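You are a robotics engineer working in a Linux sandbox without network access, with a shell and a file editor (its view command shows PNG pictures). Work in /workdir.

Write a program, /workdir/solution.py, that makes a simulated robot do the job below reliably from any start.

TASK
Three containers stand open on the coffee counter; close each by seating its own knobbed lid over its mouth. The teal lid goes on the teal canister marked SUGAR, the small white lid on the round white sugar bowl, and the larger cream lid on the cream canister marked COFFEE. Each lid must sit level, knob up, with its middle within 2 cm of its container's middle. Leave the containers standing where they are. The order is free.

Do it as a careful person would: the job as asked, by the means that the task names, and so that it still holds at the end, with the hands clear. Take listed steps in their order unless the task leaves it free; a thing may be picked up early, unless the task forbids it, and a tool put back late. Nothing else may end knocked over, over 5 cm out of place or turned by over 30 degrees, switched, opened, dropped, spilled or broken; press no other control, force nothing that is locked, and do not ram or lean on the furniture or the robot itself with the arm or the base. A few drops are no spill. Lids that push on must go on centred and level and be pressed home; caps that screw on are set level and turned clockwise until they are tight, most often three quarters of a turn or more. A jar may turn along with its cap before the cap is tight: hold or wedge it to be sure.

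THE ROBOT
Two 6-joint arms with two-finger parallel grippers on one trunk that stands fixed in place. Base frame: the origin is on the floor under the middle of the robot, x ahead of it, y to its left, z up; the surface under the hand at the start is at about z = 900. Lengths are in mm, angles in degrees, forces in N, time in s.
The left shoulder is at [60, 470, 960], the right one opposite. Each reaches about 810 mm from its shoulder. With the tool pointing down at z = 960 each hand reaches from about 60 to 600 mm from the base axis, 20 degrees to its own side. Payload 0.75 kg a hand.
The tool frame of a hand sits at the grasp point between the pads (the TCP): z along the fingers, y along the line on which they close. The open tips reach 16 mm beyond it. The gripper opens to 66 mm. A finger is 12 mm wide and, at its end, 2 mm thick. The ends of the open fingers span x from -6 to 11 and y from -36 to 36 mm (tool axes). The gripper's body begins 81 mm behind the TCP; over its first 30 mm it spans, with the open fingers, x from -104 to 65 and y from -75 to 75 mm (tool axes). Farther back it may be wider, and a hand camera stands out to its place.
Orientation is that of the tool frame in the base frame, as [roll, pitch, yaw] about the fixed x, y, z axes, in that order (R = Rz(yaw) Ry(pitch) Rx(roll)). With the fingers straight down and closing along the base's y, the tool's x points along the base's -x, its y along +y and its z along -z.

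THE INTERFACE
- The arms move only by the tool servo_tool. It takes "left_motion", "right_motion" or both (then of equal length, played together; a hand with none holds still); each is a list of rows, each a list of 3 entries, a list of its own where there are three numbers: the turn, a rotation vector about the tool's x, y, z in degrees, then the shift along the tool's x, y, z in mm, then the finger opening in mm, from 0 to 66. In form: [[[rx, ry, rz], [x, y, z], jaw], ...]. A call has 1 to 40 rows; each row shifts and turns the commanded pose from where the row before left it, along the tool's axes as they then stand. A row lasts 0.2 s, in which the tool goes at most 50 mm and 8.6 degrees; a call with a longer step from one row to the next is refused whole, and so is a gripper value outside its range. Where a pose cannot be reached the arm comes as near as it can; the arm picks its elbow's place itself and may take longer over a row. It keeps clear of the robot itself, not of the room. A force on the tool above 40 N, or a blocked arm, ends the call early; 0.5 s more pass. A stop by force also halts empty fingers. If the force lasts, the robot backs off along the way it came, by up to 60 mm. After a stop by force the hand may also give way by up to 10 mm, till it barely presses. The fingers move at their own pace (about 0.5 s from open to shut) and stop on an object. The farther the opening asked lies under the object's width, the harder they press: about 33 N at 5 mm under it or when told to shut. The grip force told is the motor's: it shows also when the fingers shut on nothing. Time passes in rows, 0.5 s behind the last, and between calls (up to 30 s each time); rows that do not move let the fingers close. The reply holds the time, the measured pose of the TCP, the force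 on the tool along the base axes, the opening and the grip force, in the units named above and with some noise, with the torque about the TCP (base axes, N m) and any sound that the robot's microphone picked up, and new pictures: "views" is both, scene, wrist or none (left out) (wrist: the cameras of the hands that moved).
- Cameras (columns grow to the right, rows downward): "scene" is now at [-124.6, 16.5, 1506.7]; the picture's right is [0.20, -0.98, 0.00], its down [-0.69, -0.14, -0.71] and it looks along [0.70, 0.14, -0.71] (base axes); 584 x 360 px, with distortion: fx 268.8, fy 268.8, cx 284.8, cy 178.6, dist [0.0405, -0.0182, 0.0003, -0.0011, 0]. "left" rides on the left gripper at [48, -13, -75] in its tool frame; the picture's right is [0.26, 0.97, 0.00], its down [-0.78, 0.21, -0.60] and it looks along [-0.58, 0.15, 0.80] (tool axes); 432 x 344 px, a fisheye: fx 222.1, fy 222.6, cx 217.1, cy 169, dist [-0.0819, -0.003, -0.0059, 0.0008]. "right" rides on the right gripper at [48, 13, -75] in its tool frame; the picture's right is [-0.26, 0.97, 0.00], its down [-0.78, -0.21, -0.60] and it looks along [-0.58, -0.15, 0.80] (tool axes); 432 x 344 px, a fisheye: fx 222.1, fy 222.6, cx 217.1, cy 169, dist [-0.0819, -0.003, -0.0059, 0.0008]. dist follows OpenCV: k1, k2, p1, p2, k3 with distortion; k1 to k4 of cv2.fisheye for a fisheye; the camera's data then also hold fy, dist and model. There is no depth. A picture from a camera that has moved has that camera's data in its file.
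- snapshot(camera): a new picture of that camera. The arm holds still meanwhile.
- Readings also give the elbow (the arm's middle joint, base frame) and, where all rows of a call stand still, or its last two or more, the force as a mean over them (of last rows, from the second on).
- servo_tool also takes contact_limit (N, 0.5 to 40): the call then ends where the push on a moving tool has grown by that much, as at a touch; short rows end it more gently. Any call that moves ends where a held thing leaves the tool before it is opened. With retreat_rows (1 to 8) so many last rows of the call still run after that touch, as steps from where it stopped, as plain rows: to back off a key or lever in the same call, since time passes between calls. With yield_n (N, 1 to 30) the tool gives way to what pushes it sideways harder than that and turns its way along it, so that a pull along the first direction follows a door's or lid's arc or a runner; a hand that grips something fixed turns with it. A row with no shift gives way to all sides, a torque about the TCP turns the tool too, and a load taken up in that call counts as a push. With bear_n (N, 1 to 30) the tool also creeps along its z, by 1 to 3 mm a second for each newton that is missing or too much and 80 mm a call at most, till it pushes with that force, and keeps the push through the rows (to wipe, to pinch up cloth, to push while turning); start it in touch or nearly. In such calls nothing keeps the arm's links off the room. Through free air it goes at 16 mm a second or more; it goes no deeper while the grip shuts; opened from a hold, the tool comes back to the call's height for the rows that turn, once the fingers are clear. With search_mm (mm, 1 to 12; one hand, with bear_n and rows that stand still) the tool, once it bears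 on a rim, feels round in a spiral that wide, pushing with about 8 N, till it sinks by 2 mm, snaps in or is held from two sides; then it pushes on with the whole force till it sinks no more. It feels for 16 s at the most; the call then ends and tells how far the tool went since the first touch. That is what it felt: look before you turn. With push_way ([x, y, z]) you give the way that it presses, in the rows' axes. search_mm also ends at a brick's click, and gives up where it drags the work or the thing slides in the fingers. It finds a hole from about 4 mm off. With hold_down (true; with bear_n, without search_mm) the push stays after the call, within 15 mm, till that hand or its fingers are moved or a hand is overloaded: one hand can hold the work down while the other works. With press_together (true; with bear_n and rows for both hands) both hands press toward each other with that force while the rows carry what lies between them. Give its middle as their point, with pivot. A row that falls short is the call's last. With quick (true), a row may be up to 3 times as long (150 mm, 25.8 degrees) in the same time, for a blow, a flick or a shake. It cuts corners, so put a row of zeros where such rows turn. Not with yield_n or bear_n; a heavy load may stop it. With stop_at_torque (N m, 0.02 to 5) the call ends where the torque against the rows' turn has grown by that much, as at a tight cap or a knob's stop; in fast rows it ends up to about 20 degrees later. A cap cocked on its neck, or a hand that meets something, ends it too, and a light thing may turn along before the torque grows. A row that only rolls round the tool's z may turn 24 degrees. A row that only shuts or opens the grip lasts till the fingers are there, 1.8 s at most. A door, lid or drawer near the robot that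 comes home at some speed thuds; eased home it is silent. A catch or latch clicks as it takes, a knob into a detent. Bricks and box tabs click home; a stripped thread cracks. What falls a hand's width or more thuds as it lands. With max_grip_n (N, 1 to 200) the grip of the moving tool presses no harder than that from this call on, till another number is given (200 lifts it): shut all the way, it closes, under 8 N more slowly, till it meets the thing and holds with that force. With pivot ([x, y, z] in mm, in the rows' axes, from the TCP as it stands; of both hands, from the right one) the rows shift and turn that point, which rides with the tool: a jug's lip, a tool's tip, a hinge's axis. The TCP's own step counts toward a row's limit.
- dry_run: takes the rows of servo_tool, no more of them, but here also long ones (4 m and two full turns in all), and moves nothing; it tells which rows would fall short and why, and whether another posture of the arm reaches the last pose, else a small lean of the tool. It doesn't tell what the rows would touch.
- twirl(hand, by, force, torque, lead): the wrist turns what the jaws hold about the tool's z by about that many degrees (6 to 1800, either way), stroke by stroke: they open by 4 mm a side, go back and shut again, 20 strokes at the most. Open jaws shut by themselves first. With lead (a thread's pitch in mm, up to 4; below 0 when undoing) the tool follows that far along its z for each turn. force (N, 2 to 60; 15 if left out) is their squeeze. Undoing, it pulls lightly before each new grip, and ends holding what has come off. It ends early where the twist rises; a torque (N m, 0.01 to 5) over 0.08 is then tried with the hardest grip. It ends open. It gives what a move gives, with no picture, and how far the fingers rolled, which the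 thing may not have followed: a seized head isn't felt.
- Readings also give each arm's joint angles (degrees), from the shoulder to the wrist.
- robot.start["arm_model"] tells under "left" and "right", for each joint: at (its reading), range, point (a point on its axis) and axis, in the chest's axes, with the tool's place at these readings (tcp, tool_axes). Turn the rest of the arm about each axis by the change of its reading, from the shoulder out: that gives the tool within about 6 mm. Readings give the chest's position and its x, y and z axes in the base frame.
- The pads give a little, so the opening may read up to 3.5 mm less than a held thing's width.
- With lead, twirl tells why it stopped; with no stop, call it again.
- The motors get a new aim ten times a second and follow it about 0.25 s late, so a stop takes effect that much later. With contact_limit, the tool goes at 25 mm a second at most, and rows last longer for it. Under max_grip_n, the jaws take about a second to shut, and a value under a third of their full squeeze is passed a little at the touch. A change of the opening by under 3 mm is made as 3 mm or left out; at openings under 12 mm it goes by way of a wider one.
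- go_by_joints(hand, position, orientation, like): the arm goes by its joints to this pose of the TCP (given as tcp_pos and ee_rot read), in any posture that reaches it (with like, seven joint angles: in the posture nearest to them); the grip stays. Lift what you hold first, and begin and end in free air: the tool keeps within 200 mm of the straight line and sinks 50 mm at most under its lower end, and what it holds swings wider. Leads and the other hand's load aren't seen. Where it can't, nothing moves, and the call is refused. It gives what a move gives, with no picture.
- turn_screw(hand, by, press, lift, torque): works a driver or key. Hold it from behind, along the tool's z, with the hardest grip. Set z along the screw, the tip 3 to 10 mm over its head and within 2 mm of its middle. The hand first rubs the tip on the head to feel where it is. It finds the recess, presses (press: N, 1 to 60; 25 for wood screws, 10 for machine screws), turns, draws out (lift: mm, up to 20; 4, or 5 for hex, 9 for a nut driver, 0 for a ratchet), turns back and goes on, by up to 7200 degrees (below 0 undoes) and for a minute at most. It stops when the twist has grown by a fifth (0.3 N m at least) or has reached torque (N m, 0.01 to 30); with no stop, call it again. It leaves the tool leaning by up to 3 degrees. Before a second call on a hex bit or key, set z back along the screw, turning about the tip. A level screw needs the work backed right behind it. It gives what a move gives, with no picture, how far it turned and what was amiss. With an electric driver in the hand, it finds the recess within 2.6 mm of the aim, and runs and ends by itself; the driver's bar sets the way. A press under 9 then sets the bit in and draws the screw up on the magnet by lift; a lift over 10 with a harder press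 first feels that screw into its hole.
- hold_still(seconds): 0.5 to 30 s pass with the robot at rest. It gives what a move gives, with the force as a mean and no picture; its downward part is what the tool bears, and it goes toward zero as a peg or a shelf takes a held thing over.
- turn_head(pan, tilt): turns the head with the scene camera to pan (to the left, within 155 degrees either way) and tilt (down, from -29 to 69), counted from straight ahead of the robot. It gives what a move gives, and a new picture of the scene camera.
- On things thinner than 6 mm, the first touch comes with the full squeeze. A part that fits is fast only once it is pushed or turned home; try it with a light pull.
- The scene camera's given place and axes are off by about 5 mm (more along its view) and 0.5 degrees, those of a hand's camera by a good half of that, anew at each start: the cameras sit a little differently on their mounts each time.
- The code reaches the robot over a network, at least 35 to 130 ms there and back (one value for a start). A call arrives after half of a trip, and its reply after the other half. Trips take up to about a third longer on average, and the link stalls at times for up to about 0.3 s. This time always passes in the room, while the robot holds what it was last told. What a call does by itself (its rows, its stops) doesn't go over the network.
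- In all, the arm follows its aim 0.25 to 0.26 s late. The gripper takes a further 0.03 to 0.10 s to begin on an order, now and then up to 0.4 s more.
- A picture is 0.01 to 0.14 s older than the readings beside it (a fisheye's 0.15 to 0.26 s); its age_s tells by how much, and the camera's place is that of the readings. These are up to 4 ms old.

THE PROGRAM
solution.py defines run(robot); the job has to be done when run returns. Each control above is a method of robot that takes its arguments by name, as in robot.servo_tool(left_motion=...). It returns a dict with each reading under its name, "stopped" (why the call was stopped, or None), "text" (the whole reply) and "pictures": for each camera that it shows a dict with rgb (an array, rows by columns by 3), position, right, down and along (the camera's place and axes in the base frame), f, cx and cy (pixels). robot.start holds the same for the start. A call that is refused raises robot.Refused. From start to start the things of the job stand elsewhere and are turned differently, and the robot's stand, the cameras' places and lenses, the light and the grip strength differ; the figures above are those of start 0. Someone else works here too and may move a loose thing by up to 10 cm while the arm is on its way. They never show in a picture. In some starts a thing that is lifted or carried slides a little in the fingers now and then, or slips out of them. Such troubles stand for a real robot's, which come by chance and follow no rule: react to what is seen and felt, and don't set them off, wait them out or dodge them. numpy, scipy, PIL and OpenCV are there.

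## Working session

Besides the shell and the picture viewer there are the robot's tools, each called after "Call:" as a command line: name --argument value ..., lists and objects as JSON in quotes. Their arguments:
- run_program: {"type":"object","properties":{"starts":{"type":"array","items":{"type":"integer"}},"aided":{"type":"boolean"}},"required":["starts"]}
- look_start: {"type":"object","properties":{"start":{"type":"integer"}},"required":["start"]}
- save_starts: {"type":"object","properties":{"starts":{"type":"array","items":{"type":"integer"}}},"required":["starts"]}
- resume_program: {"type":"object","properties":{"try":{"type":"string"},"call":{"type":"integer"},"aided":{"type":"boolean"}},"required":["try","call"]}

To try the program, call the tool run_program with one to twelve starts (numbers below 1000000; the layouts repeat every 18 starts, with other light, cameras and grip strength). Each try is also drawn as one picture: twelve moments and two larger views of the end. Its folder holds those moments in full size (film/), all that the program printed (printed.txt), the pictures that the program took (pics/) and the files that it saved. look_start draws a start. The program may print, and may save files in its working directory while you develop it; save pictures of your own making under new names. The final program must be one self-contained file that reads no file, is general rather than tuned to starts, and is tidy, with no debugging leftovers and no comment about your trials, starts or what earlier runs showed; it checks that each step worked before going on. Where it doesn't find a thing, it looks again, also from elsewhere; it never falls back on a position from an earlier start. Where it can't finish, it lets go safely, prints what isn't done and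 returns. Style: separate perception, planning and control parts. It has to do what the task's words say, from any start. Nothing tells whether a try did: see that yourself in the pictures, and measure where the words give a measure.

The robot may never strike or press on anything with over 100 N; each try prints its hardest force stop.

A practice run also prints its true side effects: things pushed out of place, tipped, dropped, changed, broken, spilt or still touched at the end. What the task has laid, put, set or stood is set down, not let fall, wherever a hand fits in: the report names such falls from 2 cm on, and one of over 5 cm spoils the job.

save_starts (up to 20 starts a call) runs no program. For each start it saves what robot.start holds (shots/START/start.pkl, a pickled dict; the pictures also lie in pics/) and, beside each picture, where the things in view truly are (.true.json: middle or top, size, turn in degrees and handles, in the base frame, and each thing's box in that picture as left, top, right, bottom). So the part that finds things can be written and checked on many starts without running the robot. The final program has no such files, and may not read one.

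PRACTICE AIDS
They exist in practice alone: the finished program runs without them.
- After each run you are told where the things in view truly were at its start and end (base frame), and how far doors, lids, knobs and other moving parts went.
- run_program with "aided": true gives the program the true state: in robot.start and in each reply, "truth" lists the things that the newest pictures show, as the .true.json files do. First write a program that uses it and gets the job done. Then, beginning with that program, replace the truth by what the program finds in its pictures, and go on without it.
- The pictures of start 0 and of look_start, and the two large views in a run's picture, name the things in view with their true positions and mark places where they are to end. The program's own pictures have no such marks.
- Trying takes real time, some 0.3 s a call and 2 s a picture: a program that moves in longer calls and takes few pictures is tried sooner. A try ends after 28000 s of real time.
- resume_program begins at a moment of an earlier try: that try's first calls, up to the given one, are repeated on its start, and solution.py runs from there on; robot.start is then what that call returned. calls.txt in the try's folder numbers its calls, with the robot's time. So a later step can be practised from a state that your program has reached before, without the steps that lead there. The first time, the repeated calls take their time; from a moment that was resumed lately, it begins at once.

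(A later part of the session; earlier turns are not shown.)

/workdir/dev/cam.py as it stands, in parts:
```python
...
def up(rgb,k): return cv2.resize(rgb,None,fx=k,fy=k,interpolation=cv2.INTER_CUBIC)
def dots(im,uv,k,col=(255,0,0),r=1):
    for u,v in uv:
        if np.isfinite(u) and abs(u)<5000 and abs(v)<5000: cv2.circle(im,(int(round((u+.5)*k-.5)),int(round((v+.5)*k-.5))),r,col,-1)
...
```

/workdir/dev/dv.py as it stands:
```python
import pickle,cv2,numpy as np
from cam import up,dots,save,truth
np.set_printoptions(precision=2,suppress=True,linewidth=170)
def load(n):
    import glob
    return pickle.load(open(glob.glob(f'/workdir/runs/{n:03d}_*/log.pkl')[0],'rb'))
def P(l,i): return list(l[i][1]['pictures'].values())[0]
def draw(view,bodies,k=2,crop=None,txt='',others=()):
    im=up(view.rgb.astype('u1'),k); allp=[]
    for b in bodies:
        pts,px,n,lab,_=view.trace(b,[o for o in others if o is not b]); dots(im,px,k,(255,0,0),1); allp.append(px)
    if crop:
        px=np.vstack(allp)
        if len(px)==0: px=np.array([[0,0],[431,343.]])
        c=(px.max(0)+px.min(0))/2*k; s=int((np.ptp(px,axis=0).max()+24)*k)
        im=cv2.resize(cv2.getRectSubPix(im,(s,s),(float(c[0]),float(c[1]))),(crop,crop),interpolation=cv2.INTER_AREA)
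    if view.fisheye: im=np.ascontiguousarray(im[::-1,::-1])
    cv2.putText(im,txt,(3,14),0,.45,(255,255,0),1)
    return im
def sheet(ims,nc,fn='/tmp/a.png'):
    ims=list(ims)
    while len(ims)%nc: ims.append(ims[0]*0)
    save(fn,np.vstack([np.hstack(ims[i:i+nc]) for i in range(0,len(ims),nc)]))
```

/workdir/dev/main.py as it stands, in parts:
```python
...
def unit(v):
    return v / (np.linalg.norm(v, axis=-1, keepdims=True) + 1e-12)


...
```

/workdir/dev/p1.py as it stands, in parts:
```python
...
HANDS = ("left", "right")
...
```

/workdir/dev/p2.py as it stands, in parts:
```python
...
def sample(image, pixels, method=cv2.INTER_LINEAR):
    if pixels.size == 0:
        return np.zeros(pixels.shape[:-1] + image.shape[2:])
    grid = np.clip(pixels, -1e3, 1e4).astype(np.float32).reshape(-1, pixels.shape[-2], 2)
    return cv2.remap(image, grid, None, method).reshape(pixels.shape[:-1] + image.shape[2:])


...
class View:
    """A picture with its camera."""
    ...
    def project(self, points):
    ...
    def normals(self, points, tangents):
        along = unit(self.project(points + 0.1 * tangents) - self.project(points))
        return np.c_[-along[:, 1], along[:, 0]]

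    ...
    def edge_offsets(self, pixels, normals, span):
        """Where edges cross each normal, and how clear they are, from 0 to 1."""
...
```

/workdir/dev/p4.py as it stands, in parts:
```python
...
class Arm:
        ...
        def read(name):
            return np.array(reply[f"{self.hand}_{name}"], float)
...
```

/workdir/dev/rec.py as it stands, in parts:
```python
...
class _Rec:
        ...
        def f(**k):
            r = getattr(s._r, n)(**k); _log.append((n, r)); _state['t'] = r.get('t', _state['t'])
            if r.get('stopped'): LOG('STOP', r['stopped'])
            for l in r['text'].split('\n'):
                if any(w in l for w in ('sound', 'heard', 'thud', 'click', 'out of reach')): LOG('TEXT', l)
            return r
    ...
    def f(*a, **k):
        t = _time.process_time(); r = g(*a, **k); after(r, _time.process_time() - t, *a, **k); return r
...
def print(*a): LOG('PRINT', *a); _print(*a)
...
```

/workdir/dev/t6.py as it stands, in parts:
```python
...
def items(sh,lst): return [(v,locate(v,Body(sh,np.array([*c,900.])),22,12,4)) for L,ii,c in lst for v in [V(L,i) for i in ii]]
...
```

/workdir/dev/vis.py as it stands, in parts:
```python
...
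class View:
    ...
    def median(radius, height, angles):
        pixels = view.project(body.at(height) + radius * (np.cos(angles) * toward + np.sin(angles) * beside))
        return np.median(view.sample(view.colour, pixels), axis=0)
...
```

```bash
cd /workdir && cat runs/006_start4/dev.txt; ls runs/006_start4; cat dev/t7.py dev/t10.py
```

```text
  3 found teal lid [315. 203.] 0.93; COFFEE canister [ 398. -169.] 0.88; SUGAR canister [404. 112.] 0.84; sugar bowl [480. -40.] 0.80; white lid [252. -45.] 0.68; cream lid [ 307. -295.] 0.64
  3 plan white lid ('right', 30, 0.8, [0, 0]) 0.2s t 9.20
  5   locate sugar bowl [477.3 -38.6 900.2] d [-2.3  1.1  0.3] ax [ 1.9 -0.5] 0.79 0.1s true [486.0, -41.0, 932.0] 0
  9   locate sugar bowl [478.3 -41.  902.3] d [-0.8 -1.8  1.5] ax [ 2.6 -0.5] 0.81 0.1s true [486.0, -41.0, 932.0] 0
 12   locate sugar bowl [479.  -41.8 902.4] d [-0.3 -0.6 -0.2] ax [ 2.5 -0.6] 0.77 0.1s true [486.0, -41.0, 932.0] 0
 15   locate white lid [252.9 -47.1 902.9] d [2.1 1.4 1.5] ax [ 2.5 -0.5] 0.85 0.1s true [259.0, -48.0, 918.0] 0
 18   locate white lid [255.3 -49.  903.5] d [-0.1 -1.4  0.4] ax [ 2.1 -1.1] 0.83 0.1s true [259.0, -48.0, 918.0] 0
 22   locate white lid [255.6 -50.1 904.3] d [-0.5 -0.7  0.8] ax [ 1.9 -0.7] 0.77 0.1s true [259.0, -48.0, 918.0] 0
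 25   locate white lid [253.2 -52.9 928.7] d [-0.2  0.6  0.9] ax [2.8 1.3] 0.80 0.1s true [257.0, -50.0, 942.0] 2
 28   locate white lid [481.4 -42.6 980.4] d [-0.1 -0.5 -0.4] ax [2.7 0.2] 0.88 0.1s true [487.0, -40.0, 994.0] 1
 36    down 1.00 [ 0.7 -0.9  2.8] [-2.   0.1  6.5] [10.2  8.1  5.7]
 37    down -3.00 [ 0.7  0.2 -4.3] [-3.   0.3  7.8] [ 9.7 10.3  3.8]
 38    down -7.00 [ 0.2  0.5 -5.2] [-2.7 -0.5  3.5] [14.  12.9  9.8]
 39    down -11.00 [ 0.6  0.4 -5.4] [ -2.4  -0.5 -12.2] [ 8.   6.8 12.6]
 40    down -15.00 [ 0.9  0.7 -5.6] [ -3.   -1.  -21.4] [ 7.1  5.2 17.3]
 41   locate white lid [482.8 -41.6 961.9] d [-0.4 -0.3  0.1] ax [ 2.5 -0.9] 0.77 0.1s true [487.0, -39.0, 976.0] 0
 45   locate white lid [481.7 -39.1 961.3] d [-0.2  3.5  0.4] ax [ 2.2 -0.8] 0.81 0.2s true [487.0, -39.0, 976.0] 0
 45    after [-0.2  3.5 -6.1] 0.37
 46 plan cream lid ('right', 30, 0.0, [0, 0]) 0.0s t 71.90
 48   locate COFFEE canister [ 398.2 -165.   902. ] d [ 1.8  2.  -0.4] ax [ 1.  -1.9] 0.89 0.1s true [407.0, -171.0, 945.0] 0
 50   locate COFFEE canister [ 400.5 -167.3  902. ] d [ 1.4 -0.5  0.5] ax [ 0.8 -1.8] 0.88 0.1s true [407.0, -171.0, 945.0] 0
 52   locate COFFEE canister [ 400.7 -168.   902.8] d [-0.1 -0.1  0.9] ax [ 1. -2.] 0.90 0.1s true [407.0, -171.0, 945.0] 0
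 55   locate cream lid [ 313.8 -295.3  901.7] d [ 3.3 -1.  -1.6] ax [ 1.1 -1.6] 0.83 0.1s true [320.0, -300.0, 922.0] 0
 57   locate cream lid [ 316.2 -298.   903.1] d [ 1.5 -1.3  1.4] ax [ 0.9 -1.5] 0.85 0.1s true [320.0, -300.0, 922.0] 0
 59   locate cream lid [ 317.1 -299.3  903.2] d [ 0.5 -0.6  0.1] ax [ 0.6 -1.8] 0.83 0.1s true [320.0, -300.0, 922.0] 0
 62   locate cream lid [ 315.6 -297.7  936.7] d [-0.9  0.1 -0.4] ax [ 0.9 -1.5] 0.88 0.1s true [320.0, -299.0, 955.0] 1
 66   locate cream lid [ 402.5 -172.1 1006.2] d [ 0.1 -0.  -0. ] ax [ 1.1 -1.9] 0.86 0.1s true [407.0, -172.0, 1024.0] 1
 74    down 1.00 [ 0.2 -0.7  0.9] [-0.4  1.  -4.7] [1.4 1.  5.8]
 75    down -3.00 [-0.1 -1.1 -2.5] [-0.4  2.2 -5.2] [2.9 0.9 6.5]
 76    down -7.00 [-0.3  1.2 -7. ] [-0.8  1.  -6.2] [0.  1.1 6.6]
 77    down -11.00 [-0.6  0.1 -9.9] [ 1.4 -1.1 -6.5] [0.5 2.4 6.7]
 78 TEXT heard: snap
 78    down -15.00 [  1.7   0.4 -13.3] [-0.4 -1.3 -8.1] [ 3.   2.8 11.8]
 79    down -19.00 [  2.1   0.8 -13.5] [ -3.2  -1.4 -13.6] [ 5.1  2.4 14.4]
 80    down -23.00 [  2.1   0.7 -13.5] [ -4.9  -1.6 -22.8] [ 5.   2.  18.8]
 81   locate cream lid [ 404.9 -170.   979.2] d [-0.3 -0.4 -0. ] ax [ 0.3 -2.2] 0.81 0.1s true [408.0, -170.0, 998.0] 0
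 85   locate cream lid [ 392.8 -156.7  979.6] d [-9.5 14.4  2.9] ax [ 1.6 -1.5] 0.81 0.3s true [399.0, -159.0, 998.0] 0
 85    after [ -9.5  14.4 -13.1] 0.75
 86 plan teal lid ('left', 30, 0.0, [0, 0]) 0.0s t 125.20
 88   locate SUGAR canister [416.7 118.  893.6] d [12.4  6.2 -6.4] ax [-1.9 -2.7] 0.73 0.1s true [410.0, 110.0, 945.0] 0
 92   locate SUGAR canister [414.1 115.9 894.8] d [-0.6  0.9  0.8] ax [-1.7 -3.3] 0.55 0.1s true [410.0, 110.0, 945.0] 0
 95   locate SUGAR canister [413.7 114.4 895.6] d [ 0.3 -0.3  0.5] ax [-1.7 -3.3] 0.56 0.1s true [410.0, 110.0, 945.0] 0
 98   locate teal lid [324.2 202.9 893.6] d [ 0.4 -2.3 -1. ] ax [-1.8 -2.9] 0.97 0.1s true [320.0, 200.0, 922.0] 0
100   locate teal lid [321.5 199.3 895.1] d [-0.8 -0.4  1.1] ax [-1.8 -2.8] 0.89 0.1s true [320.0, 200.0, 922.0] 0
107   locate teal lid [326.3 193.9 895.4] d [ 5.4 -4.5  0.1] ax [-2.  -2.6] 0.86 0.1s true [326.0, 196.0, 922.0] 0
114   locate teal lid [328.4 187.1 895.3] d [ 2.1 -6.7 -0.2] ax [-1.8 -2.5] 0.84 0.1s true [328.0, 189.0, 922.0] 0
121   locate teal lid [332.2 181.  895.1] d [ 3.8 -6.1 -0.4] ax [-1.9 -2.5] 0.85 0.1s true [332.0, 183.0, 922.0] 0
124   locate teal lid [329.5 182.6 925.8] d [-0.1 -1.5 -3.2] ax [-2.2 -2.4] 0.89 0.1s true [328.0, 183.0, 952.0] 1
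128   locate teal lid [410.8 109.5 997.5] d [0.  0.1 0.1] ax [-1.8 -3.2] 0.74 0.1s true [409.0, 109.0, 1024.0] 1
134    down 1.00 [-0.9 -0.1 -0.2] [ 0.7 -1.3 -7.4] [-0.1 -0.2  5.3]
135    down -3.00 [ 0.6  0.3 -1.4] [  1.3   0.4 -11.1] [ 0.5 -1.7  6.7]
136    down -7.00 [ 0.4  1.1 -8.2] [ 0.4 -1.3 -9.8] [ 2.5 -1.2  7.2]
137    down -11.00 [ 0.3  0.1 -9.9] [-0.3 -1.4 -9.2] [ 2.2 -1.6  6.9]
138    down -15.00 [  0.6  -1.1 -13.2] [ -1.1  -0.5 -10.9] [ 3.7 -3.3 10.3]
139 TEXT heard: snap
139    down -19.00 [  0.8  -1.6 -14.1] [ -1.8   1.3 -15.8] [  8.1 -10.   16.3]
140    down -23.00 [  0.8  -1.7 -14.1] [ -2.3   3.2 -24.6] [ 9.  -7.9 21.9]
141   locate teal lid [412.5 106.8 971.3] d [-0.1 -0.  -0. ] ax [-2.  -2.9] 0.71 0.1s true [411.0, 107.0, 998.0] 0
145   locate teal lid [426.3 124.  971.2] d [15.3 14.8  1.8] ax [-1.6 -3.2] 0.92 0.3s true [423.0, 122.0, 998.0] 0
145    after [ 15.3  14.8 -14.2] 0.13
calls.txt
dev.txt
film
film.png
fits.pkl
log.pkl
pics
printed.txt
solution.py
exec(open('p1.py').read()+open('p2.py').read()); from dv import *
import time,glob,sys
N=['sugar bowl','sugar bowl lid','canister','lid','canister','lid']; K=[k for p in PAIRS for k in(p.container,p.lid)]
for d in sorted(glob.glob('../shots/*')):
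    s=int(d.split('/')[-1]); v=View(pickle.load(open(d+'/start.pkl','rb'))['pictures']['scene']); T=truth(s); t0=time.time()
    F=find_standing(v,K+[p.closed for p in PAIRS],[]); o=f'{s:4}'
    for n,k in zip(N,K):
        if k in F: e=min(level_distance(np.array(t['centre']),F[k].foot) for t in T if t['name']==n); o+=f'  {F[k].support:.2f}/{e:3.0f}'+('!' if e>25 else ' ')
        else: o+='      -    '
    print(o,[(k.name,b.foot,round(b.support,2)) for k,b in F.items() if k not in K],round(time.time()-t0,1))
from main import *; from dv import *
import time
for s in range(18):
    st=pickle.load(open(f'../shots/{s}/start.pkl','rb')); ch={h:Chain(st,h) for h in HANDS}; T=sorted(truth(s),key=lambda t:t['centre'][1])
    g=lambda n,i:np.array([t for t in T if t['name']==n][i]['centre'][:2]+[900.])
    F={k:Body(k.shape,p) for k,p in zip([k for p in PAIRS for k in(p.container,p.lid)],[g('sugar bowl',0),g('sugar bowl lid',0),g('canister',0),g('lid',0),g('canister',1),g('lid',1)])}
    o=[]; t0=time.time()
    for pair in PAIRS:
        lid,c=F.pop(pair.lid),F[pair.container]; goal=lid_on_rim(pair,c); r=plan_transfer(ch,pair,lid,goal,pair.sink,list(F.values())); del F[pair.container]
        if r:
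            C=ch[r.hand]; a=holding(pair,lid,r.pick); held=lid.moved(-a[0],a[1].T,a[0]); a=lifted(a,40)
            try: w=plan_carry(C,C.inverse(a,C.facing(a[0])),a,lifted(holding(pair,goal,r.place),HOVER),held,list(F.values())); w=(len(w),round(w[0][0][2]))
            except Trouble: w='NOWAY'
            o.append((r.hand[0],r.tilt,round(float(r.cost),1),[round(float(np.degrees(np.arctan2(-R[0,1],R[1,1]))-C.bearing(b.foot))) for R,b in((r.pick,lid),(r.place,goal))],w))
        else: o.append(None)
        F[pair.closed]=Body(pair.closed.shape,c.foot)
    print(s,*o,round(time.time()-t0,1))
```

```bash
cd /workdir/dev && python3 -c "
from dv import *
l=load(6)
print(l[20][1]['text'])
print(l[20][1].keys())
for i,(n,r) in enumerate(l):
    if r['pictures']: print(i,n,list(r['pictures']),end='; ')
print()
i=[i for i,(n,r) in enumerate(l) if n=='snapshot'][3]
print(l[i][1]['truth'][:3]); print({k:v for k,v in P(l,i).items() if k!='rgb'})
"
```

```text
t: 40.0
left_tcp_pos: [290.5, 472.6, 1128.1]
left_ee_rot: [-178.9, 19.4, -179.5]
left_force: [9.9, -1.1, 11.0]
left_torque: [0.05, 0.38, 0.02]
left_finger_gap: 65.9
left_grip_force: 0.0
left_joint angles: [-2.1, -35.5, 0.0, 110.5, 1.6, 85.7, -1.6]
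left_elbow: [-66.1, 466.1, 1239.1]
right_tcp_pos: [257.9, -51.5, 942.0]
right_ee_rot: [-179.6, 30.3, -114.1]
right_force: [6.3, 11.6, 0.0]
right_torque: [-0.27, 0.22, 0.03]
right_finger_gap: 65.9
right_grip_force: 0.0
right_joint angles: [64.6, 6.8, 0.0, 110.2, 0.5, 32.8, -1.6]
right_elbow: [100.9, -383.9, 1251.1]
right joints allow a turn about the tool's z of: [170.0, -170.0]
chest position: [0.1, 0.1, 960.2]
chest axes: [[1.0, 0.0, 0.0], [0.0, 1.0, 0.0], [0.0, 0.0, 1.0]]
head pan, tilt: [-0.1, 46.0]
dict_keys(['stopped', 'text', 't', 'left_tcp_pos', 'left_ee_rot', 'left_force', 'left_torque', 'left_finger_gap', 'left_grip_force', 'left_joint angles', 'left_elbow', 'right_tcp_pos', 'right_ee_rot', 'right_force', 'right_torque', 'right_finger_gap', 'right_grip_force', 'right_joint angles', 'right_elbow', "right joints allow a turn about the tool's z of", 'chest position', 'chest axes', 'head pan, tilt', 'truth', 'pictures'])
0 start ['scene', 'right', 'left']; 3 turn_head ['scene']; 5 snapshot ['right']; 9 snapshot ['right']; 12 snapshot ['right']; 15 snapshot ['right']; 18 snapshot ['right']; 22 snapshot ['right']; 25 snapshot ['right']; 28 snapshot ['right']; 29 snapshot ['scene']; 41 snapshot ['right']; 45 snapshot ['right']; 48 snapshot ['right']; 50 snapshot ['right']; 52 snapshot ['right']; 55 snapshot ['right']; 57 snapshot ['right']; 59 snapshot ['right']; 62 snapshot ['right']; 66 snapshot ['right']; 67 snapshot ['scene']; 81 snapshot ['right']; 85 snapshot ['right']; 88 snapshot ['left']; 92 snapshot ['left']; 95 snapshot ['left']; 98 snapshot ['left']; 100 snapshot ['left']; 107 snapshot ['left']; 114 snapshot ['left']; 121 snapshot ['left']; 124 snapshot ['left']; 128 snapshot ['left']; 129 snapshot ['scene']; 141 snapshot ['left']; 145 snapshot ['left']; 147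 snapshot ['scene']; 
[{'name': 'lid', 'centre': [320.0, 200.0, 922.0], 'size': [101.0, 101.0, 44.0], 'yaw': -90.0, 'tilt': 0, 'foot_top_z': [900.0, 944.0], 'handles': [[320.0, 200.0, 939.0]]}, {'name': 'canister', 'centre': [410.0, 110.0, 945.0], 'size': [96.0, 96.0, 90.0], 'yaw': -90.0, 'tilt': 0, 'foot_top_z': [900.0, 990.0]}, {'name': 'sugar bowl lid', 'centre': [259.0, -48.0, 918.0], 'size': [78.0, 78.0, 36.0], 'yaw': -93.0, 'tilt': 0, 'foot_top_z': [900.0, 936.0], 'handles': [[259.0, -48.0, 932.0]]}]
{'position': array([ 195.8, -156.7, 1059.4]), 'right': array([-0.79,  0.6 ,  0.13]), 'down': array([0.34, 0.25, 0.91]), 'along': array([ 0.51,  0.76, -0.4 ]), 'f': 222.1, 'cx': 217.1, 'cy': 169.0, 'fy': 222.6, 'dist': array([-0.08, -0.  , -0.01,  0.  ]), 'model': 'fisheye', 'age_s': 0.168}
```

```bash
cd /workdir/dev && python3 - <<'E'
from dv import *
l=load(6)
ims=[]
for i in (59,62,81,100,107,121,124,141,22):
    im=np.ascontiguousarray(up(P(l,i)['rgb'],1.4)[::-1,::-1]); cv2.putText(im,str(i),(5,15),0,.5,(255,255,0),1); ims.append(im)
sheet(ims,3)
for i in list(range(99,124))+list(range(139,146))+list(range(79,86)):
    r=l[i][1]
    h='left' if i>90 else 'right'
    if 't' in r: print(i,r['t'],r[h+'_tcp_pos'],r[h+'_ee_rot'],r[h+'_force'],r[h+'_finger_gap'])
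E
```

```text
99 149.3 [310.5, 206.7, 961.5] [179.6, 30.2, 133.6] [1.0, -1.0, 8.5] 65.9
101 151.6 [317.5, 196.9, 942.2] [180.0, 30.4, 133.2] [-7.2, 5.9, 10.2] 65.9
102 152.4 [319.4, 196.4, 941.9] [-180.0, 30.4, 133.1] [-11.1, 9.1, 8.6] 65.9
103 153.4 [320.9, 195.7, 941.7] [179.7, 30.8, 133.6] [-4.0, 4.6, 13.3] 65.9
104 154.2 [320.7, 195.9, 941.5] [179.8, 30.6, 132.9] [-3.3, 2.2, 16.2] 65.9
105 155.1 [320.6, 195.9, 941.4] [179.7, 30.6, 132.9] [3.8, -2.9, 14.1] 65.9
106 155.9 [320.6, 196.0, 941.5] [179.6, 30.6, 133.3] [7.1, -3.5, 12.6] 65.9
108 157.5 [321.3, 194.4, 941.7] [-179.8, 29.7, 133.6] [-11.4, 8.7, 5.5] 65.9
109 158.6 [325.2, 191.3, 941.4] [179.8, 30.2, 133.1] [-11.9, 10.2, 9.6] 65.9
110 160.2 [324.9, 192.0, 942.1] [-179.6, 30.6, 134.3] [9.2, -11.3, -3.8] 65.9
111 161.4 [324.6, 193.6, 941.0] [179.8, 30.3, 133.3] [6.3, -6.4, 5.4] 65.9
112 162.4 [323.6, 193.1, 941.1] [179.6, 30.2, 133.2] [-5.6, 9.4, -2.7] 65.9
113 163.2 [323.1, 191.9, 941.6] [-179.7, 30.3, 133.9] [-9.4, 8.0, -1.5] 65.9
115 164.5 [326.7, 186.5, 941.3] [-179.8, 30.4, 133.8] [-8.6, 10.4, 2.9] 65.9
116 165.3 [326.9, 185.6, 940.8] [179.8, 30.4, 133.5] [-8.6, 11.0, 3.2] 65.9
117 166.2 [326.9, 185.4, 940.8] [-179.9, 30.3, 133.4] [-9.3, 9.1, 4.2] 65.9
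118 167.2 [327.0, 185.3, 940.8] [179.8, 30.2, 133.4] [-1.7, 5.1, 7.6] 65.9
119 168.0 [327.0, 185.3, 940.7] [179.8, 30.2, 133.4] [4.2, -5.3, 12.7] 65.9
120 169.0 [327.0, 185.4, 940.7] [-179.9, 30.4, 133.4] [5.5, -8.6, 13.4] 65.9
122 170.7 [326.1, 185.0, 944.3] [-179.9, 30.8, 132.9] [1.3, -3.0, 12.6] 19.8
123 172.5 [324.3, 187.3, 974.4] [-179.7, 29.2, 133.0] [-0.8, -1.0, -11.0] 19.8
139 190.8 [406.8, 111.2, 1020.1] [-179.8, 29.0, 134.0] [8.1, -10.0, 16.3] 19.8
140 192.0 [406.8, 111.1, 1020.1] [-179.9, 29.2, 134.2] [9.0, -7.9, 21.9] 19.8
142 193.3 [406.7, 111.1, 1020.1] [-179.9, 29.2, 134.2] [-1.5, 2.1, -2.4] 19.8
143 194.7 [404.5, 109.5, 1021.5] [-179.7, 29.1, 134.1] [-2.3, 1.3, -1.2] 65.3
144 196.3 [383.2, 131.4, 1075.0] [-179.3, 28.3, 134.3] [12.3, -13.7, 4.6] 65.6
79 115.9 [405.6, -172.5, 1022.7] [179.0, 30.1, -138.8] [5.1, 2.4, 14.4] 19.8
80 117.1 [405.6, -172.6, 1022.7] [179.0, 30.5, -138.8] [5.0, 2.0, 18.8] 19.8
82 118.3 [405.4, -172.7, 1022.9] [179.0, 30.4, -138.8] [-4.9, -3.8, -3.5] 19.8
83 119.6 [406.0, -173.1, 1023.4] [179.0, 30.4, -139.0] [-0.2, -2.7, 1.0] 65.9
84 121.2 [383.7, -195.0, 1077.9] [178.9, 29.8, -139.0] [10.2, 10.1, 2.2] 65.9
```

View /tmp/a.png

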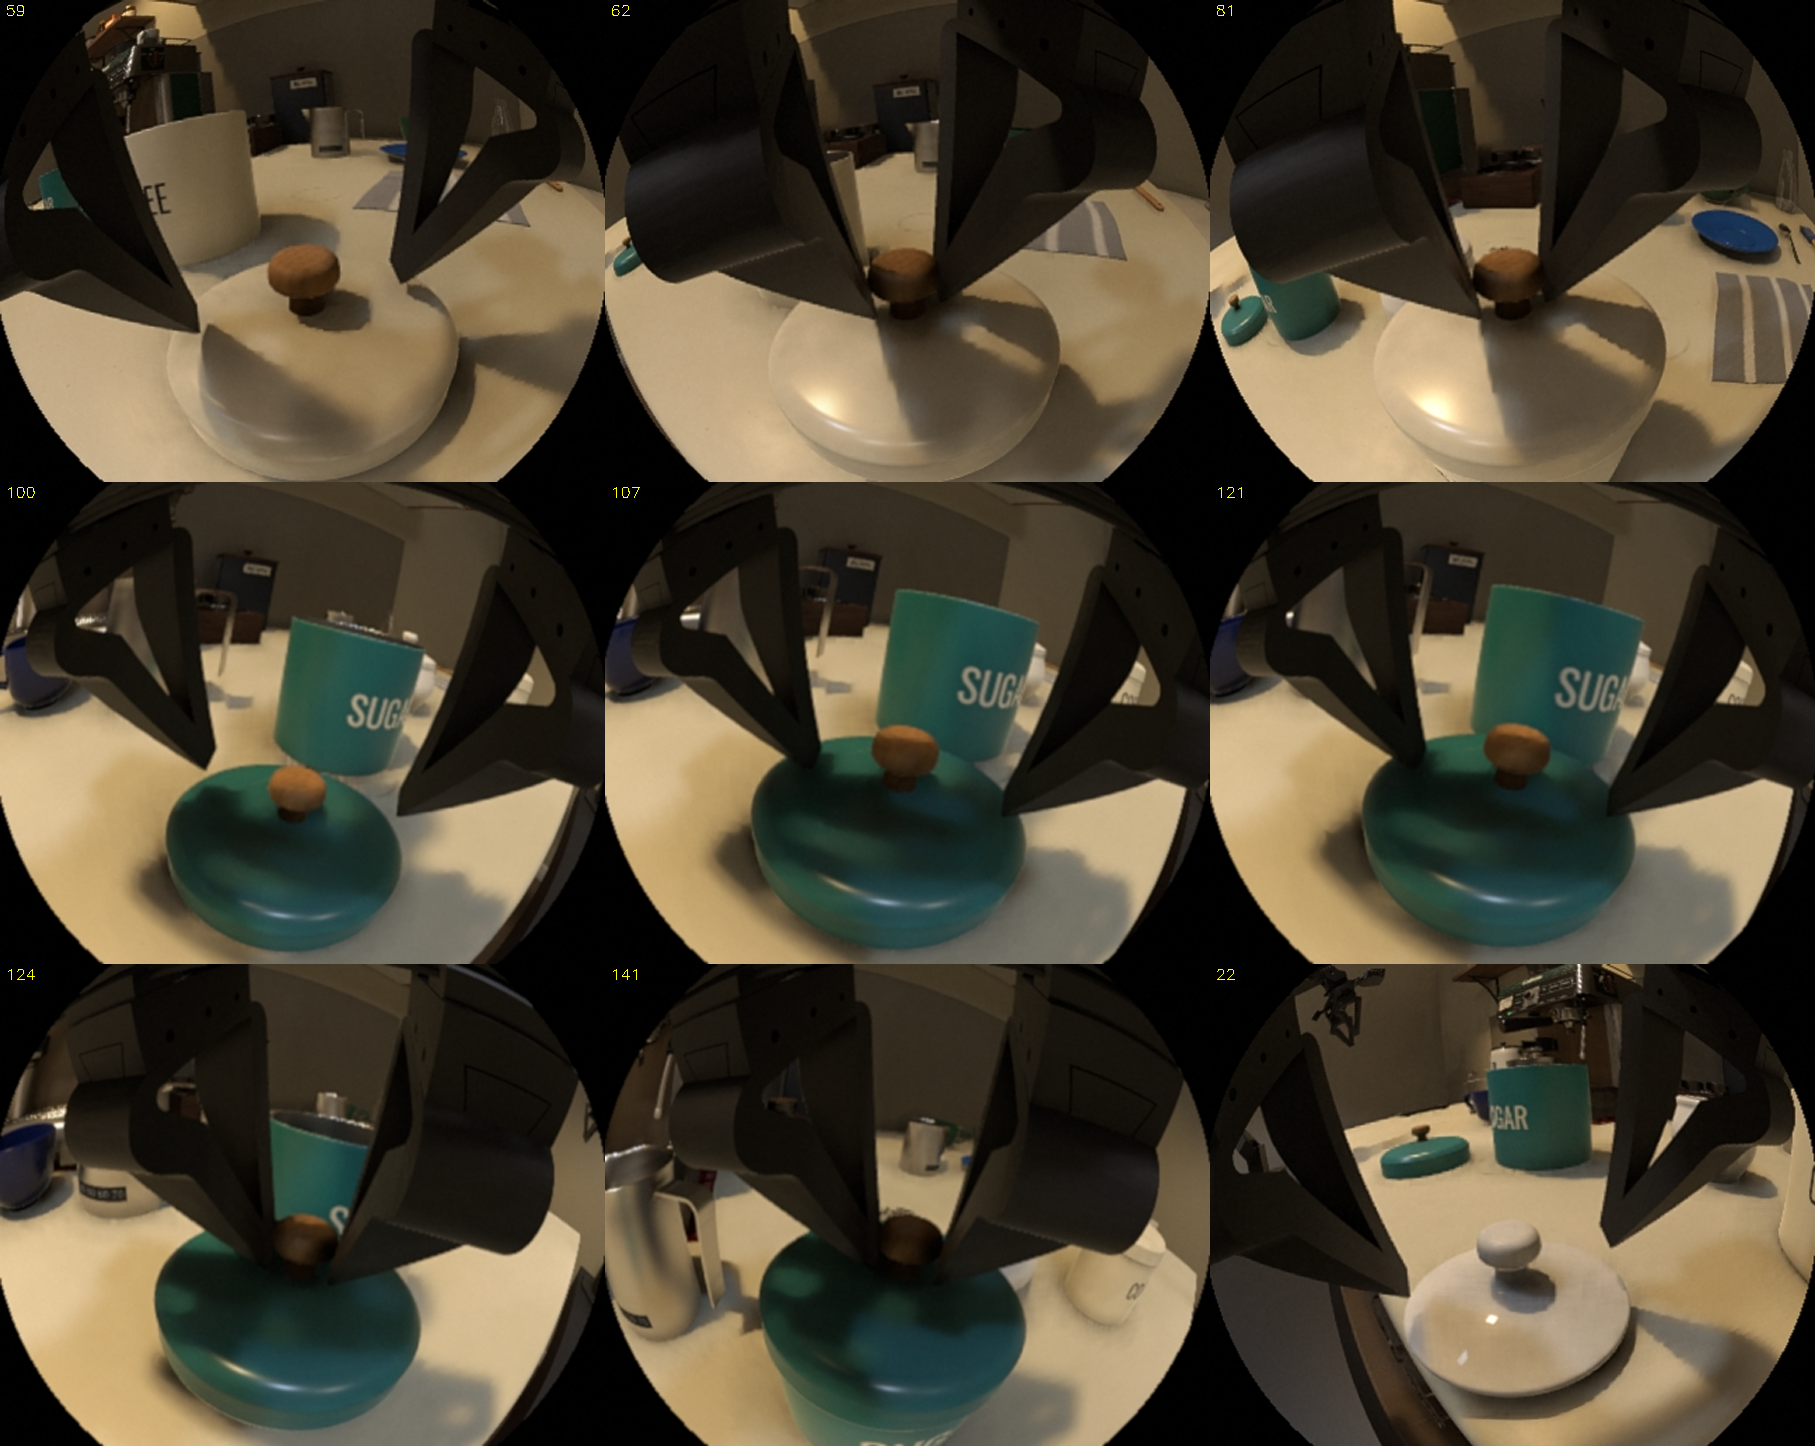

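```bash
cd /workdir/dev && cat > f1.py <<'E'
exec(open('p1.py').read()+open('p2.py').read()); from dv import *
import glob
S=[pickle.load(open(d+'/start.pkl','rb')) for d in sorted(glob.glob('../shots/*'))]
ims=[]
for h in HANDS:
    print(set((s['pictures'][h]['f'],s['pictures'][h]['cx'],s['pictures'][h]['cy'],s['pictures'][h]['rgb'].shape) for s in S))
    A=np.array([s['pictures'][h]['rgb'] for s in S]).astype(float)
    s=S[0]; v=View(s['pictures'][h]); R=Rotation.from_euler('xyz',s[h+'_ee_rot'],degrees=True).as_matrix(); p=np.array(s[h+'_tcp_pos'])
    print((v.eye-p)@R, v.axes@R)
    for a in (A.mean(0),A[0]):
        im=up((255*(a/255)**.5).astype('u1'),4)
        for y in (-33,33):
            dots(im,v.project(np.array([(x,y,z) for x in(-6,6) for z in range(-40,17,4)])@R.T+p),4,(255,0,0),2)
            dots(im,v.project(np.array([(11,y,16),(0,y,0)])@R.T+p),4,(0,255,0),2)
        ims.append(im[::-1,::-1][250:1050,380:1380])
sheet(ims,2)
E
python3 f1.py
```

```text
{(222.1, 217.1, 169.0, (344, 432, 3))}
[ 49.12 -13.28 -74.14] [[ 0.25  0.97  0.  ]
 [-0.78  0.2  -0.6 ]
 [-0.58  0.15  0.8 ]]
{(222.1, 217.1, 169.0, (344, 432, 3))}
[ 47.62  12.13 -73.9 ] [[-0.26  0.97 -0.  ]
 [-0.78 -0.21 -0.6 ]
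 [-0.58 -0.15  0.8 ]]
```

View /tmp/a.png

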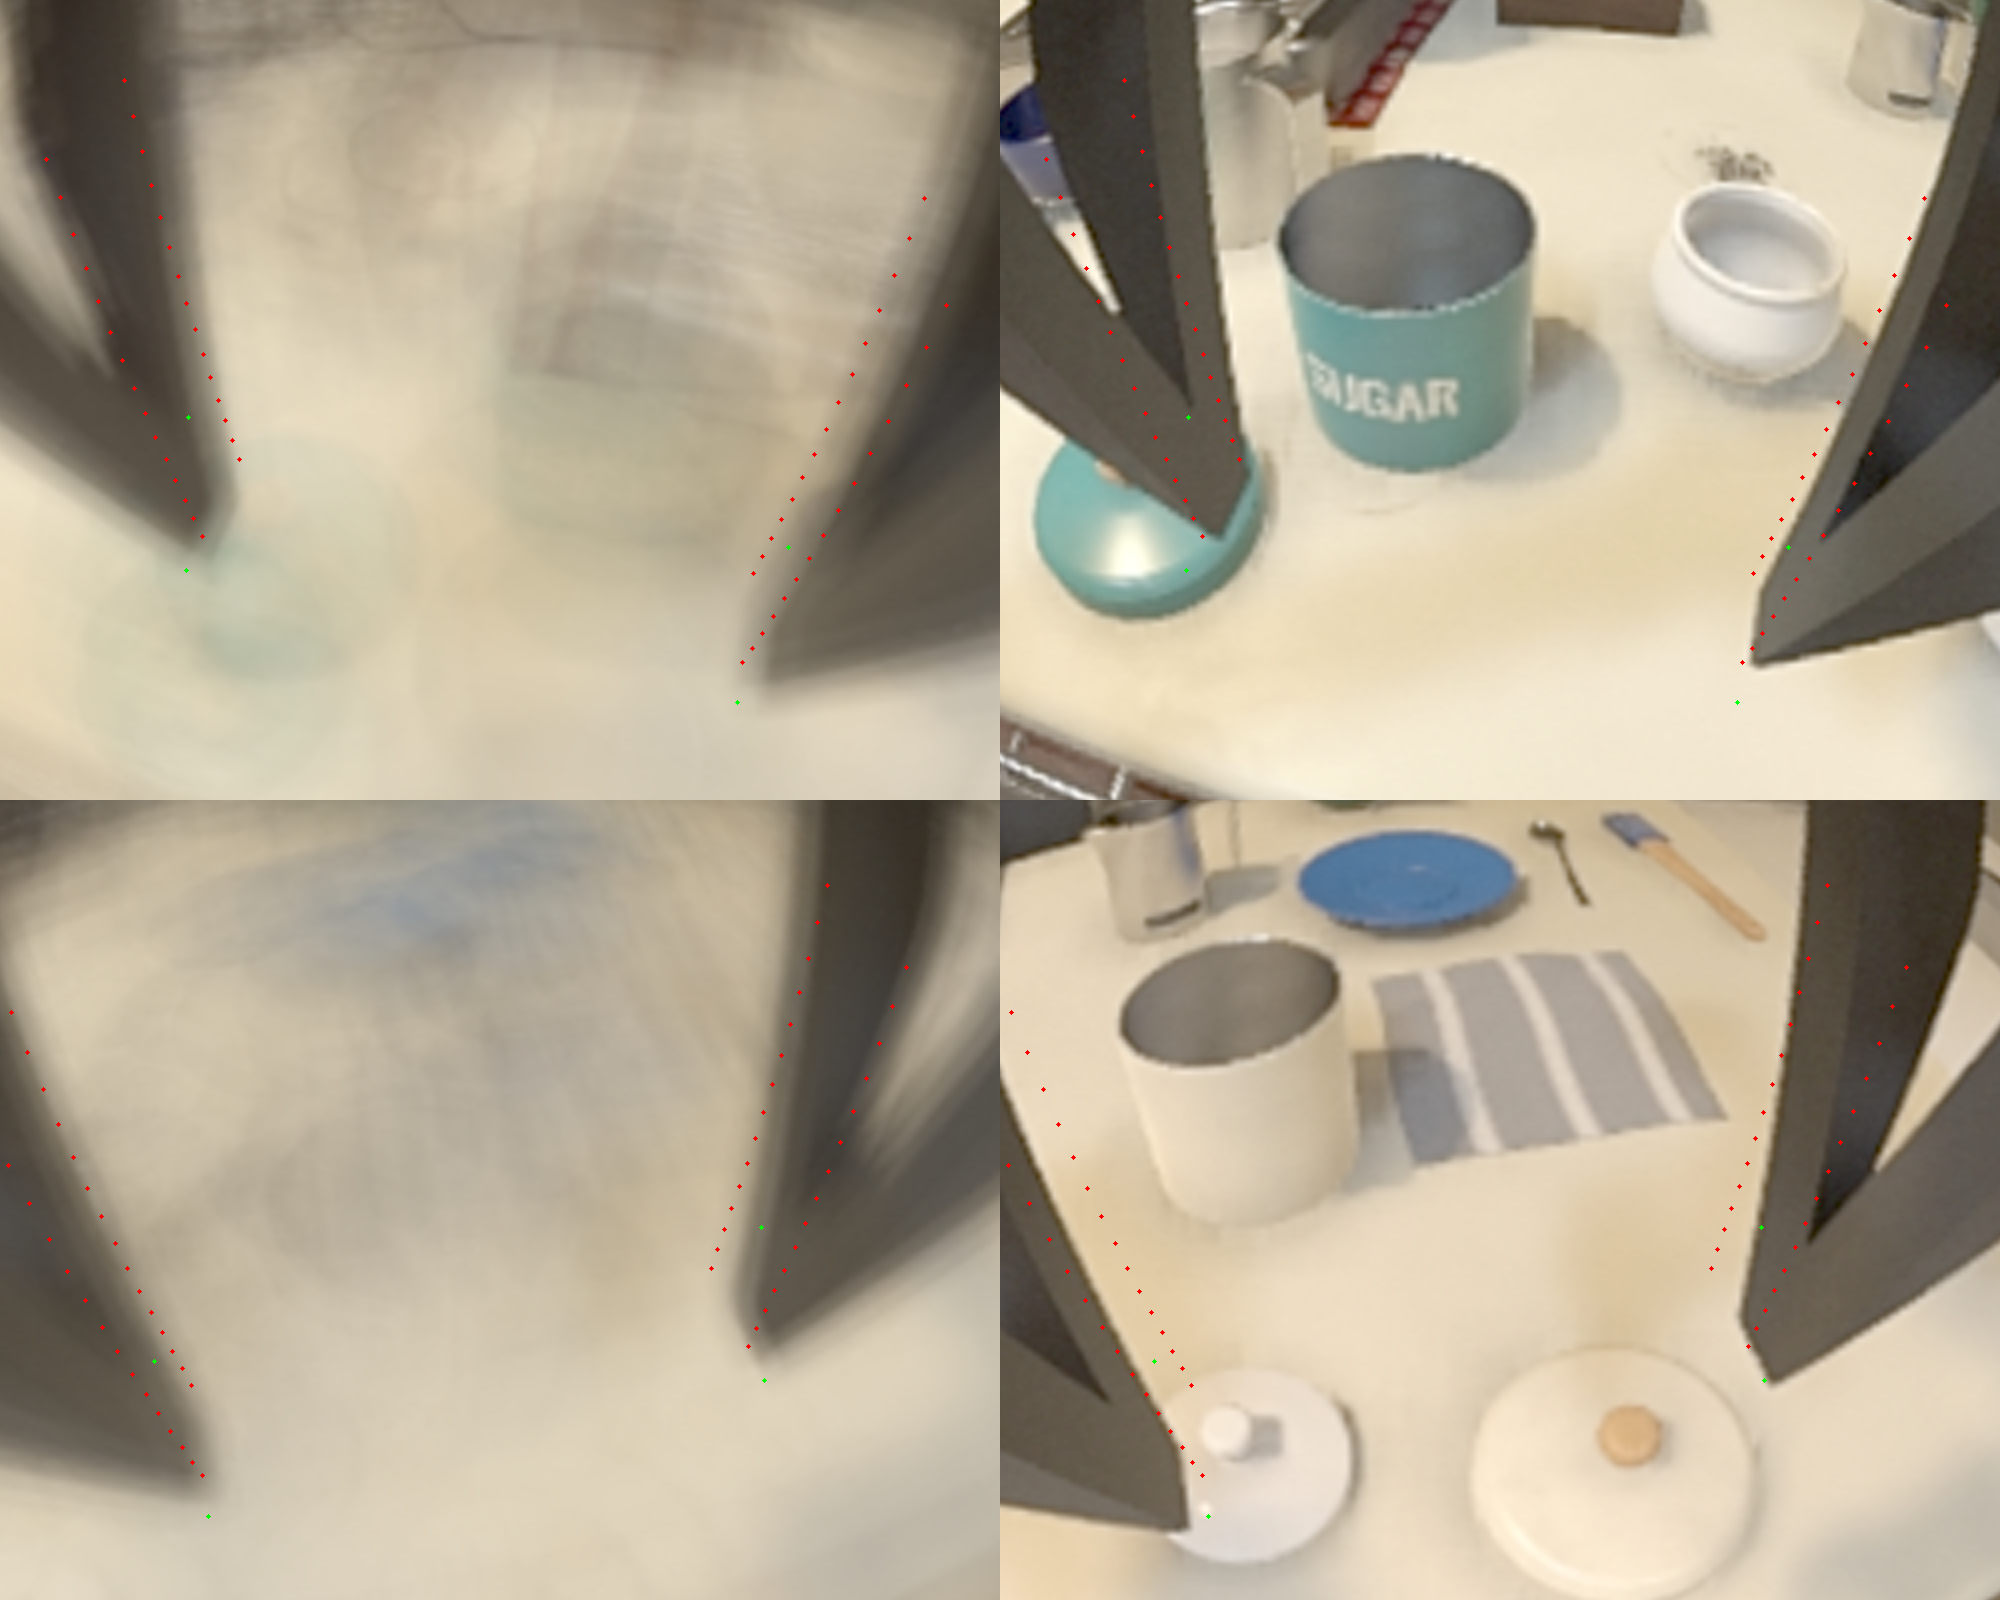

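```bash
cd /workdir/dev && cat > f2.py <<'E'
exec(open('p1.py').read()+open('p2.py').read()); from dv import *
import glob
from scipy.optimize import least_squares
D=sorted(glob.glob('../shots/*'))
S=[pickle.load(open(d+'/start.pkl','rb')) for d in D]
def tool_view(s,h):
    v=View(s['pictures'][h]); R=Rotation.from_euler('xyz',s[h+'_ee_rot'],degrees=True).as_matrix(); p=np.array(s[h+'_tcp_pos'])
    v.eye=(v.eye-p)@R; v.axes=v.axes@R; return v
V={h:[tool_view(s,h) for s in S] for h in HANDS}
if __name__=='__main__':
  for h in HANDS:
    E=np.array([v.eye for v in V[h]]); print(E.mean(0),E.std(0))
    Rm=Rotation.from_matrix([v.axes for v in V[h]]); print(Rm.mean().as_matrix(), np.degrees((Rm*Rm.mean().inv()).as_rotvec()).std(0))
    print([s[h+'_finger_gap'] for s in S][:10])
  # corners in the mean pictures
  def px(x,y): return np.array([(432*4-1-(x+380)+.5)/4-.5,(344*4-1-(y+250)+.5)/4-.5])
  obs={'left':dict(a=[(205,558),(760,690)],b=[(236,492),(762,615)]),'right':dict(a=[(208,700),(760,565)],b=[(205,628),(733,500)])}
  for h in HANDS:
    v=V[h][0]; v.eye=np.mean([w.eye for w in V[h]],0); v.axes=Rotation.from_matrix([w.axes for w in V[h]]).mean().as_matrix()
    for k,o in obs[h].items():
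        r=least_squares(lambda q:np.r_[v.project(np.array([q[0],33+q[1],q[2]]))-px(*o[0]),v.project(np.array([q[0],-33+q[1],q[2]]))-px(*o[1])],[0,0,10]); print(h,k,r.x,r.fun)
E
python3 f2.py
```

```text
[ 49.13 -13.22 -74.03] [0.16 0.18 0.18]
[[ 0.26  0.97 -0.  ]
 [-0.78  0.21 -0.6 ]
 [-0.58  0.15  0.8 ]] [0.06 0.06 0.06]
[65.9, 65.9, 66.1, 66.0, 65.9, 66.1, 66.1, 65.9, 65.9, 66.0]
[ 47.63  12.26 -73.84] [0.13 0.14 0.14]
[[-0.26  0.97 -0.  ]
 [-0.78 -0.21 -0.6 ]
 [-0.58 -0.15  0.8 ]] [0.05 0.06 0.07]
[65.9, 65.9, 66.1, 66.0, 65.9, 66.1, 66.1, 65.9, 65.9, 66.0]
left a [ 9.38 -2.07 14.94] [ 0.03 -0.11 -0.02  0.11]
left b [-0.93 -1.51 16.18] [ 0.13 -0.49 -0.09  0.47]
right a [ 8.96 -0.11 15.87] [ 0.05  0.26 -0.08 -0.27]
right b [-0.59 -0.77 16.38] [ 0.14  0.74 -0.21 -0.79]
```

```bash
cd /workdir/dev && python3 - <<'E'
from main import *; from dv import *
for n in (6,3):
  l=load(n); last=None
  for i,(c,r) in enumerate(l[:110]):
    if 't' in r: last=r
    for h in HANDS:
        if h in r['pictures']:
            p=r['pictures'][h]; R=Rotation.from_euler('xyz',last[h+'_ee_rot'],degrees=True).as_matrix()
            print(n,i,c,h,(p['position']-np.array(last[h+'_tcp_pos']))@R)
    if n==3 and i>14: break
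E
python3 -c "
import json;print(json.load(open('/workdir/start0/pics/000_left.json')))"
```

```text
6 0 start left [ 49.12 -13.28 -74.04]
6 0 start right [ 47.59  12.11 -73.82]
6 5 snapshot right [ 47.91  12.08 -73.63]
6 9 snapshot right [ 47.33  12.11 -74.  ]
6 12 snapshot right [ 47.68  12.18 -73.77]
6 15 snapshot right [ 47.63  12.06 -73.97]
6 18 snapshot right [ 47.79  12.07 -73.71]
6 22 snapshot right [ 47.72  12.52 -74.08]
6 25 snapshot right [ 47.31  12.35 -73.97]
6 28 snapshot right [ 47.97  12.37 -73.83]
6 41 snapshot right [ 47.69  11.96 -73.75]
6 45 snapshot right [ 48.05  12.02 -73.93]
6 48 snapshot right [ 47.48  12.2  -73.83]
6 50 snapshot right [ 47.59  12.17 -73.82]
6 52 snapshot right [ 47.46  12.13 -73.96]
6 55 snapshot right [ 47.87  12.32 -73.24]
6 57 snapshot right [ 47.45  12.12 -73.99]
6 59 snapshot right [ 47.48  12.06 -73.91]
6 62 snapshot right [ 47.61  12.33 -74.03]
6 66 snapshot right [ 47.54  11.93 -73.87]
6 81 snapshot right [ 47.52  12.31 -73.74]
6 85 snapshot right [ 47.64  12.33 -73.73]
6 88 snapshot left [ 49.11 -13.31 -74.29]
6 92 snapshot left [ 49.44 -13.31 -74.27]
6 95 snapshot left [ 48.8  -13.21 -73.9 ]
6 98 snapshot left [ 49.32 -13.3  -73.83]
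6 100 snapshot left [ 49.29 -13.32 -73.91]
6 107 snapshot left [ 49.35 -13.25 -74.13]
3 0 start left [ 49.12 -13.28 -74.14]
3 0 start right [ 47.62  12.13 -73.9 ]
3 5 v right [ 47.77  12.4  -73.94]
3 9 v right [ 47.58  12.32 -73.97]
3 13 v right [ 47.78  12.36 -74.  ]
{'position': [226.9, 78.4, 1191.0], 'right': [-0.2524, 0.9675, 0.0138], 'down': [0.7821, 0.1955, 0.5917], 'along': [0.5698, 0.1602, -0.806], 'f': 222.1, 'cx': 217.1, 'cy': 169.0, 'fy': 222.6, 'dist': [-0.0819, -0.003, -0.0059, 0.0008], 'model': 'fisheye', 'age_s': 0.225}
```

```bash
cd /workdir/dev && cat > f3.py <<'E'
from f2 import *
def outline(M,gap=66,n=(14,6,12)):
    M=np.array(M,float)+[0,gap/2,0]
    pts=np.vstack([a+((np.arange(k)+.5)/k)[:,None]*(b-a) for a,b,k in zip(M,M[1:],n)])
    tg=np.vstack([np.tile(unit(b-a),(k,1)) for a,b,k in zip(M,M[1:],n)])
    return np.vstack([pts,pts*[1,-1,1]]),np.vstack([tg,-tg*[1,-1,1]])
def fit(v,M):
    pts,tg=outline(M); nr=v.normals(pts,tg); sh=np.zeros(3)
    grid=np.array(list(itertools.product(range(-4,5),repeat=3)))
    L=np.sqrt(v.rgb.mean(-1))
    for step,reach in ((2,4),(0.7,2),(0.2,1.2)):
        px=v.project(pts+(sh+step*grid)[:,None])
        sc=np.tanh((sample(L,px+reach*nr)-sample(L,px-reach*nr))/4*SG).mean(1)
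        sh=sh+step*grid[sc.argmax()]
    return sh,sc.max()
SG=1
M=np.array([(-13,0,-25),(-1,0,16),(11,0,16),(17,18,-12)],float)
if __name__=='__main__':
  v=V['left'][0]; pts,tg=outline(M); nr=v.normals(pts,tg); px=v.project(pts); SG=np.sign((sample(v.rgb,px+6*nr)-sample(v.rgb,px-6*nr)).mean()); print('SG',SG)
  A=V['left']+V['right']
  for it in range(4):
    F=[fit(v,M) for v in A]; O=[]
    pts,tg=outline(M)
    for v,(sh,_) in zip(A,F):
        px=v.project(pts+sh); nr=v.normals(pts+sh,tg); of,st=v.edge_offsets(px,nr,6); k=(st*np.exp(-(of/5)**2)).argmax(1)
        O.append((px+of[np.arange(len(px)),k][:,None]*nr,nr))
    def mk(q): return np.array([(q[0],0,-25),(q[1],0,q[2]),(q[3],q[7],q[4]),(q[5],q[6],-12)])
    def res(q):
        pts,_=outline(mk(q)); sh=q[8:].reshape(-1,3)
        return np.r_[np.concatenate([((v.project(pts+s)-o)*n).sum(1) for v,s,(o,n) in zip(A,sh,O)]), (np.array([v.eye for v in A])-sh-np.repeat([[48,-13,-75],[48,13,-75]],len(S),0)).ravel()*.2]
    r=least_squares(res,np.r_[M[0,0],M[1,0],M[1,2],M[2,0],M[2,2],M[3,0],M[3,1],M[2,1],np.ravel([f[0] for f in F])],loss='soft_l1',f_scale=.5,max_nfev=6)
    M=mk(r.x); print(M.tolist(),np.median(abs(r.fun)),np.min([f[1] for f in F]))
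  sh=r.x[8:].reshape(2,-1,3); print(sh.mean(1),sh.std(1),abs(sh).max(1)); print((sh.reshape(-1,3)-[f[0] for f in F]).std(0),(sh.reshape(-1,3)-[f[0] for f in F]).mean(0),abs(sh.reshape(-1,3)-[f[0] for f in F]).max(0))
  ims=[]
  for i in np.argsort([f[1] for f in F])[:6]:
    im=up((255*((A[i].rgb-25)/255)**.5).astype('u1'),3); dots(im,A[i].project(outline(M)[0]+F[i][0]),3); ims.append(im[::-1,::-1][250:800,280:1030])
  sheet(ims,2)
E
time python3 f3.py
```

```text
SG -1.0
[[-11.596074185891645, 0.0, -25.0], [-2.9800272081432606, 0.0, 16.44193523712167], [12.161243120285137, 0.23936441887786417, 16.114231510054307], [16.227140108380134, 18.0143118479415, -12.0]] 0.6429897338178691 0.3120897
[[-9.949270186911255, 0.0, -25.0], [-3.5927187181930287, 0.0, 7.561719069056459], [11.736351403475728, 0.4393839717353532, 7.027601175026245], [13.83208963171465, 14.72391146389503, -12.0]] 0.5176983115510081 0.39497566
[[-10.040314202285662, 0.0, -25.0], [-3.572421976926152, 0.0, 7.967590156509106], [11.77276016090229, 0.7774458877945086, 7.04364844507211], [14.420784905821973, 12.719880594784897, -12.0]] 0.4153924826637182 0.42071235
[[-10.092292080697442, 0.0, -25.0], [-3.694543237028373, 0.0, 7.851747820884658], [11.749133172045061, 1.106960507934573, 6.73259409655909], [13.836371622669274, 14.586041275853939, -12.0]] 0.44417636998419774 0.41113475
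[[ 0.67 -1.34  1.35]
 [ 0.19 -0.42  1.44]] [[2.4  1.85 4.03]
 [2.3  1.96 3.17]] [[4.96 7.65 9.39]
 [5.41 5.2  7.84]]
[0.31 0.22 1.03] [0.01 0.04 0.72] [1.02 0.7  2.53]
real	0m15.093s
user	0m18.160s
sys	0m0.643s
```

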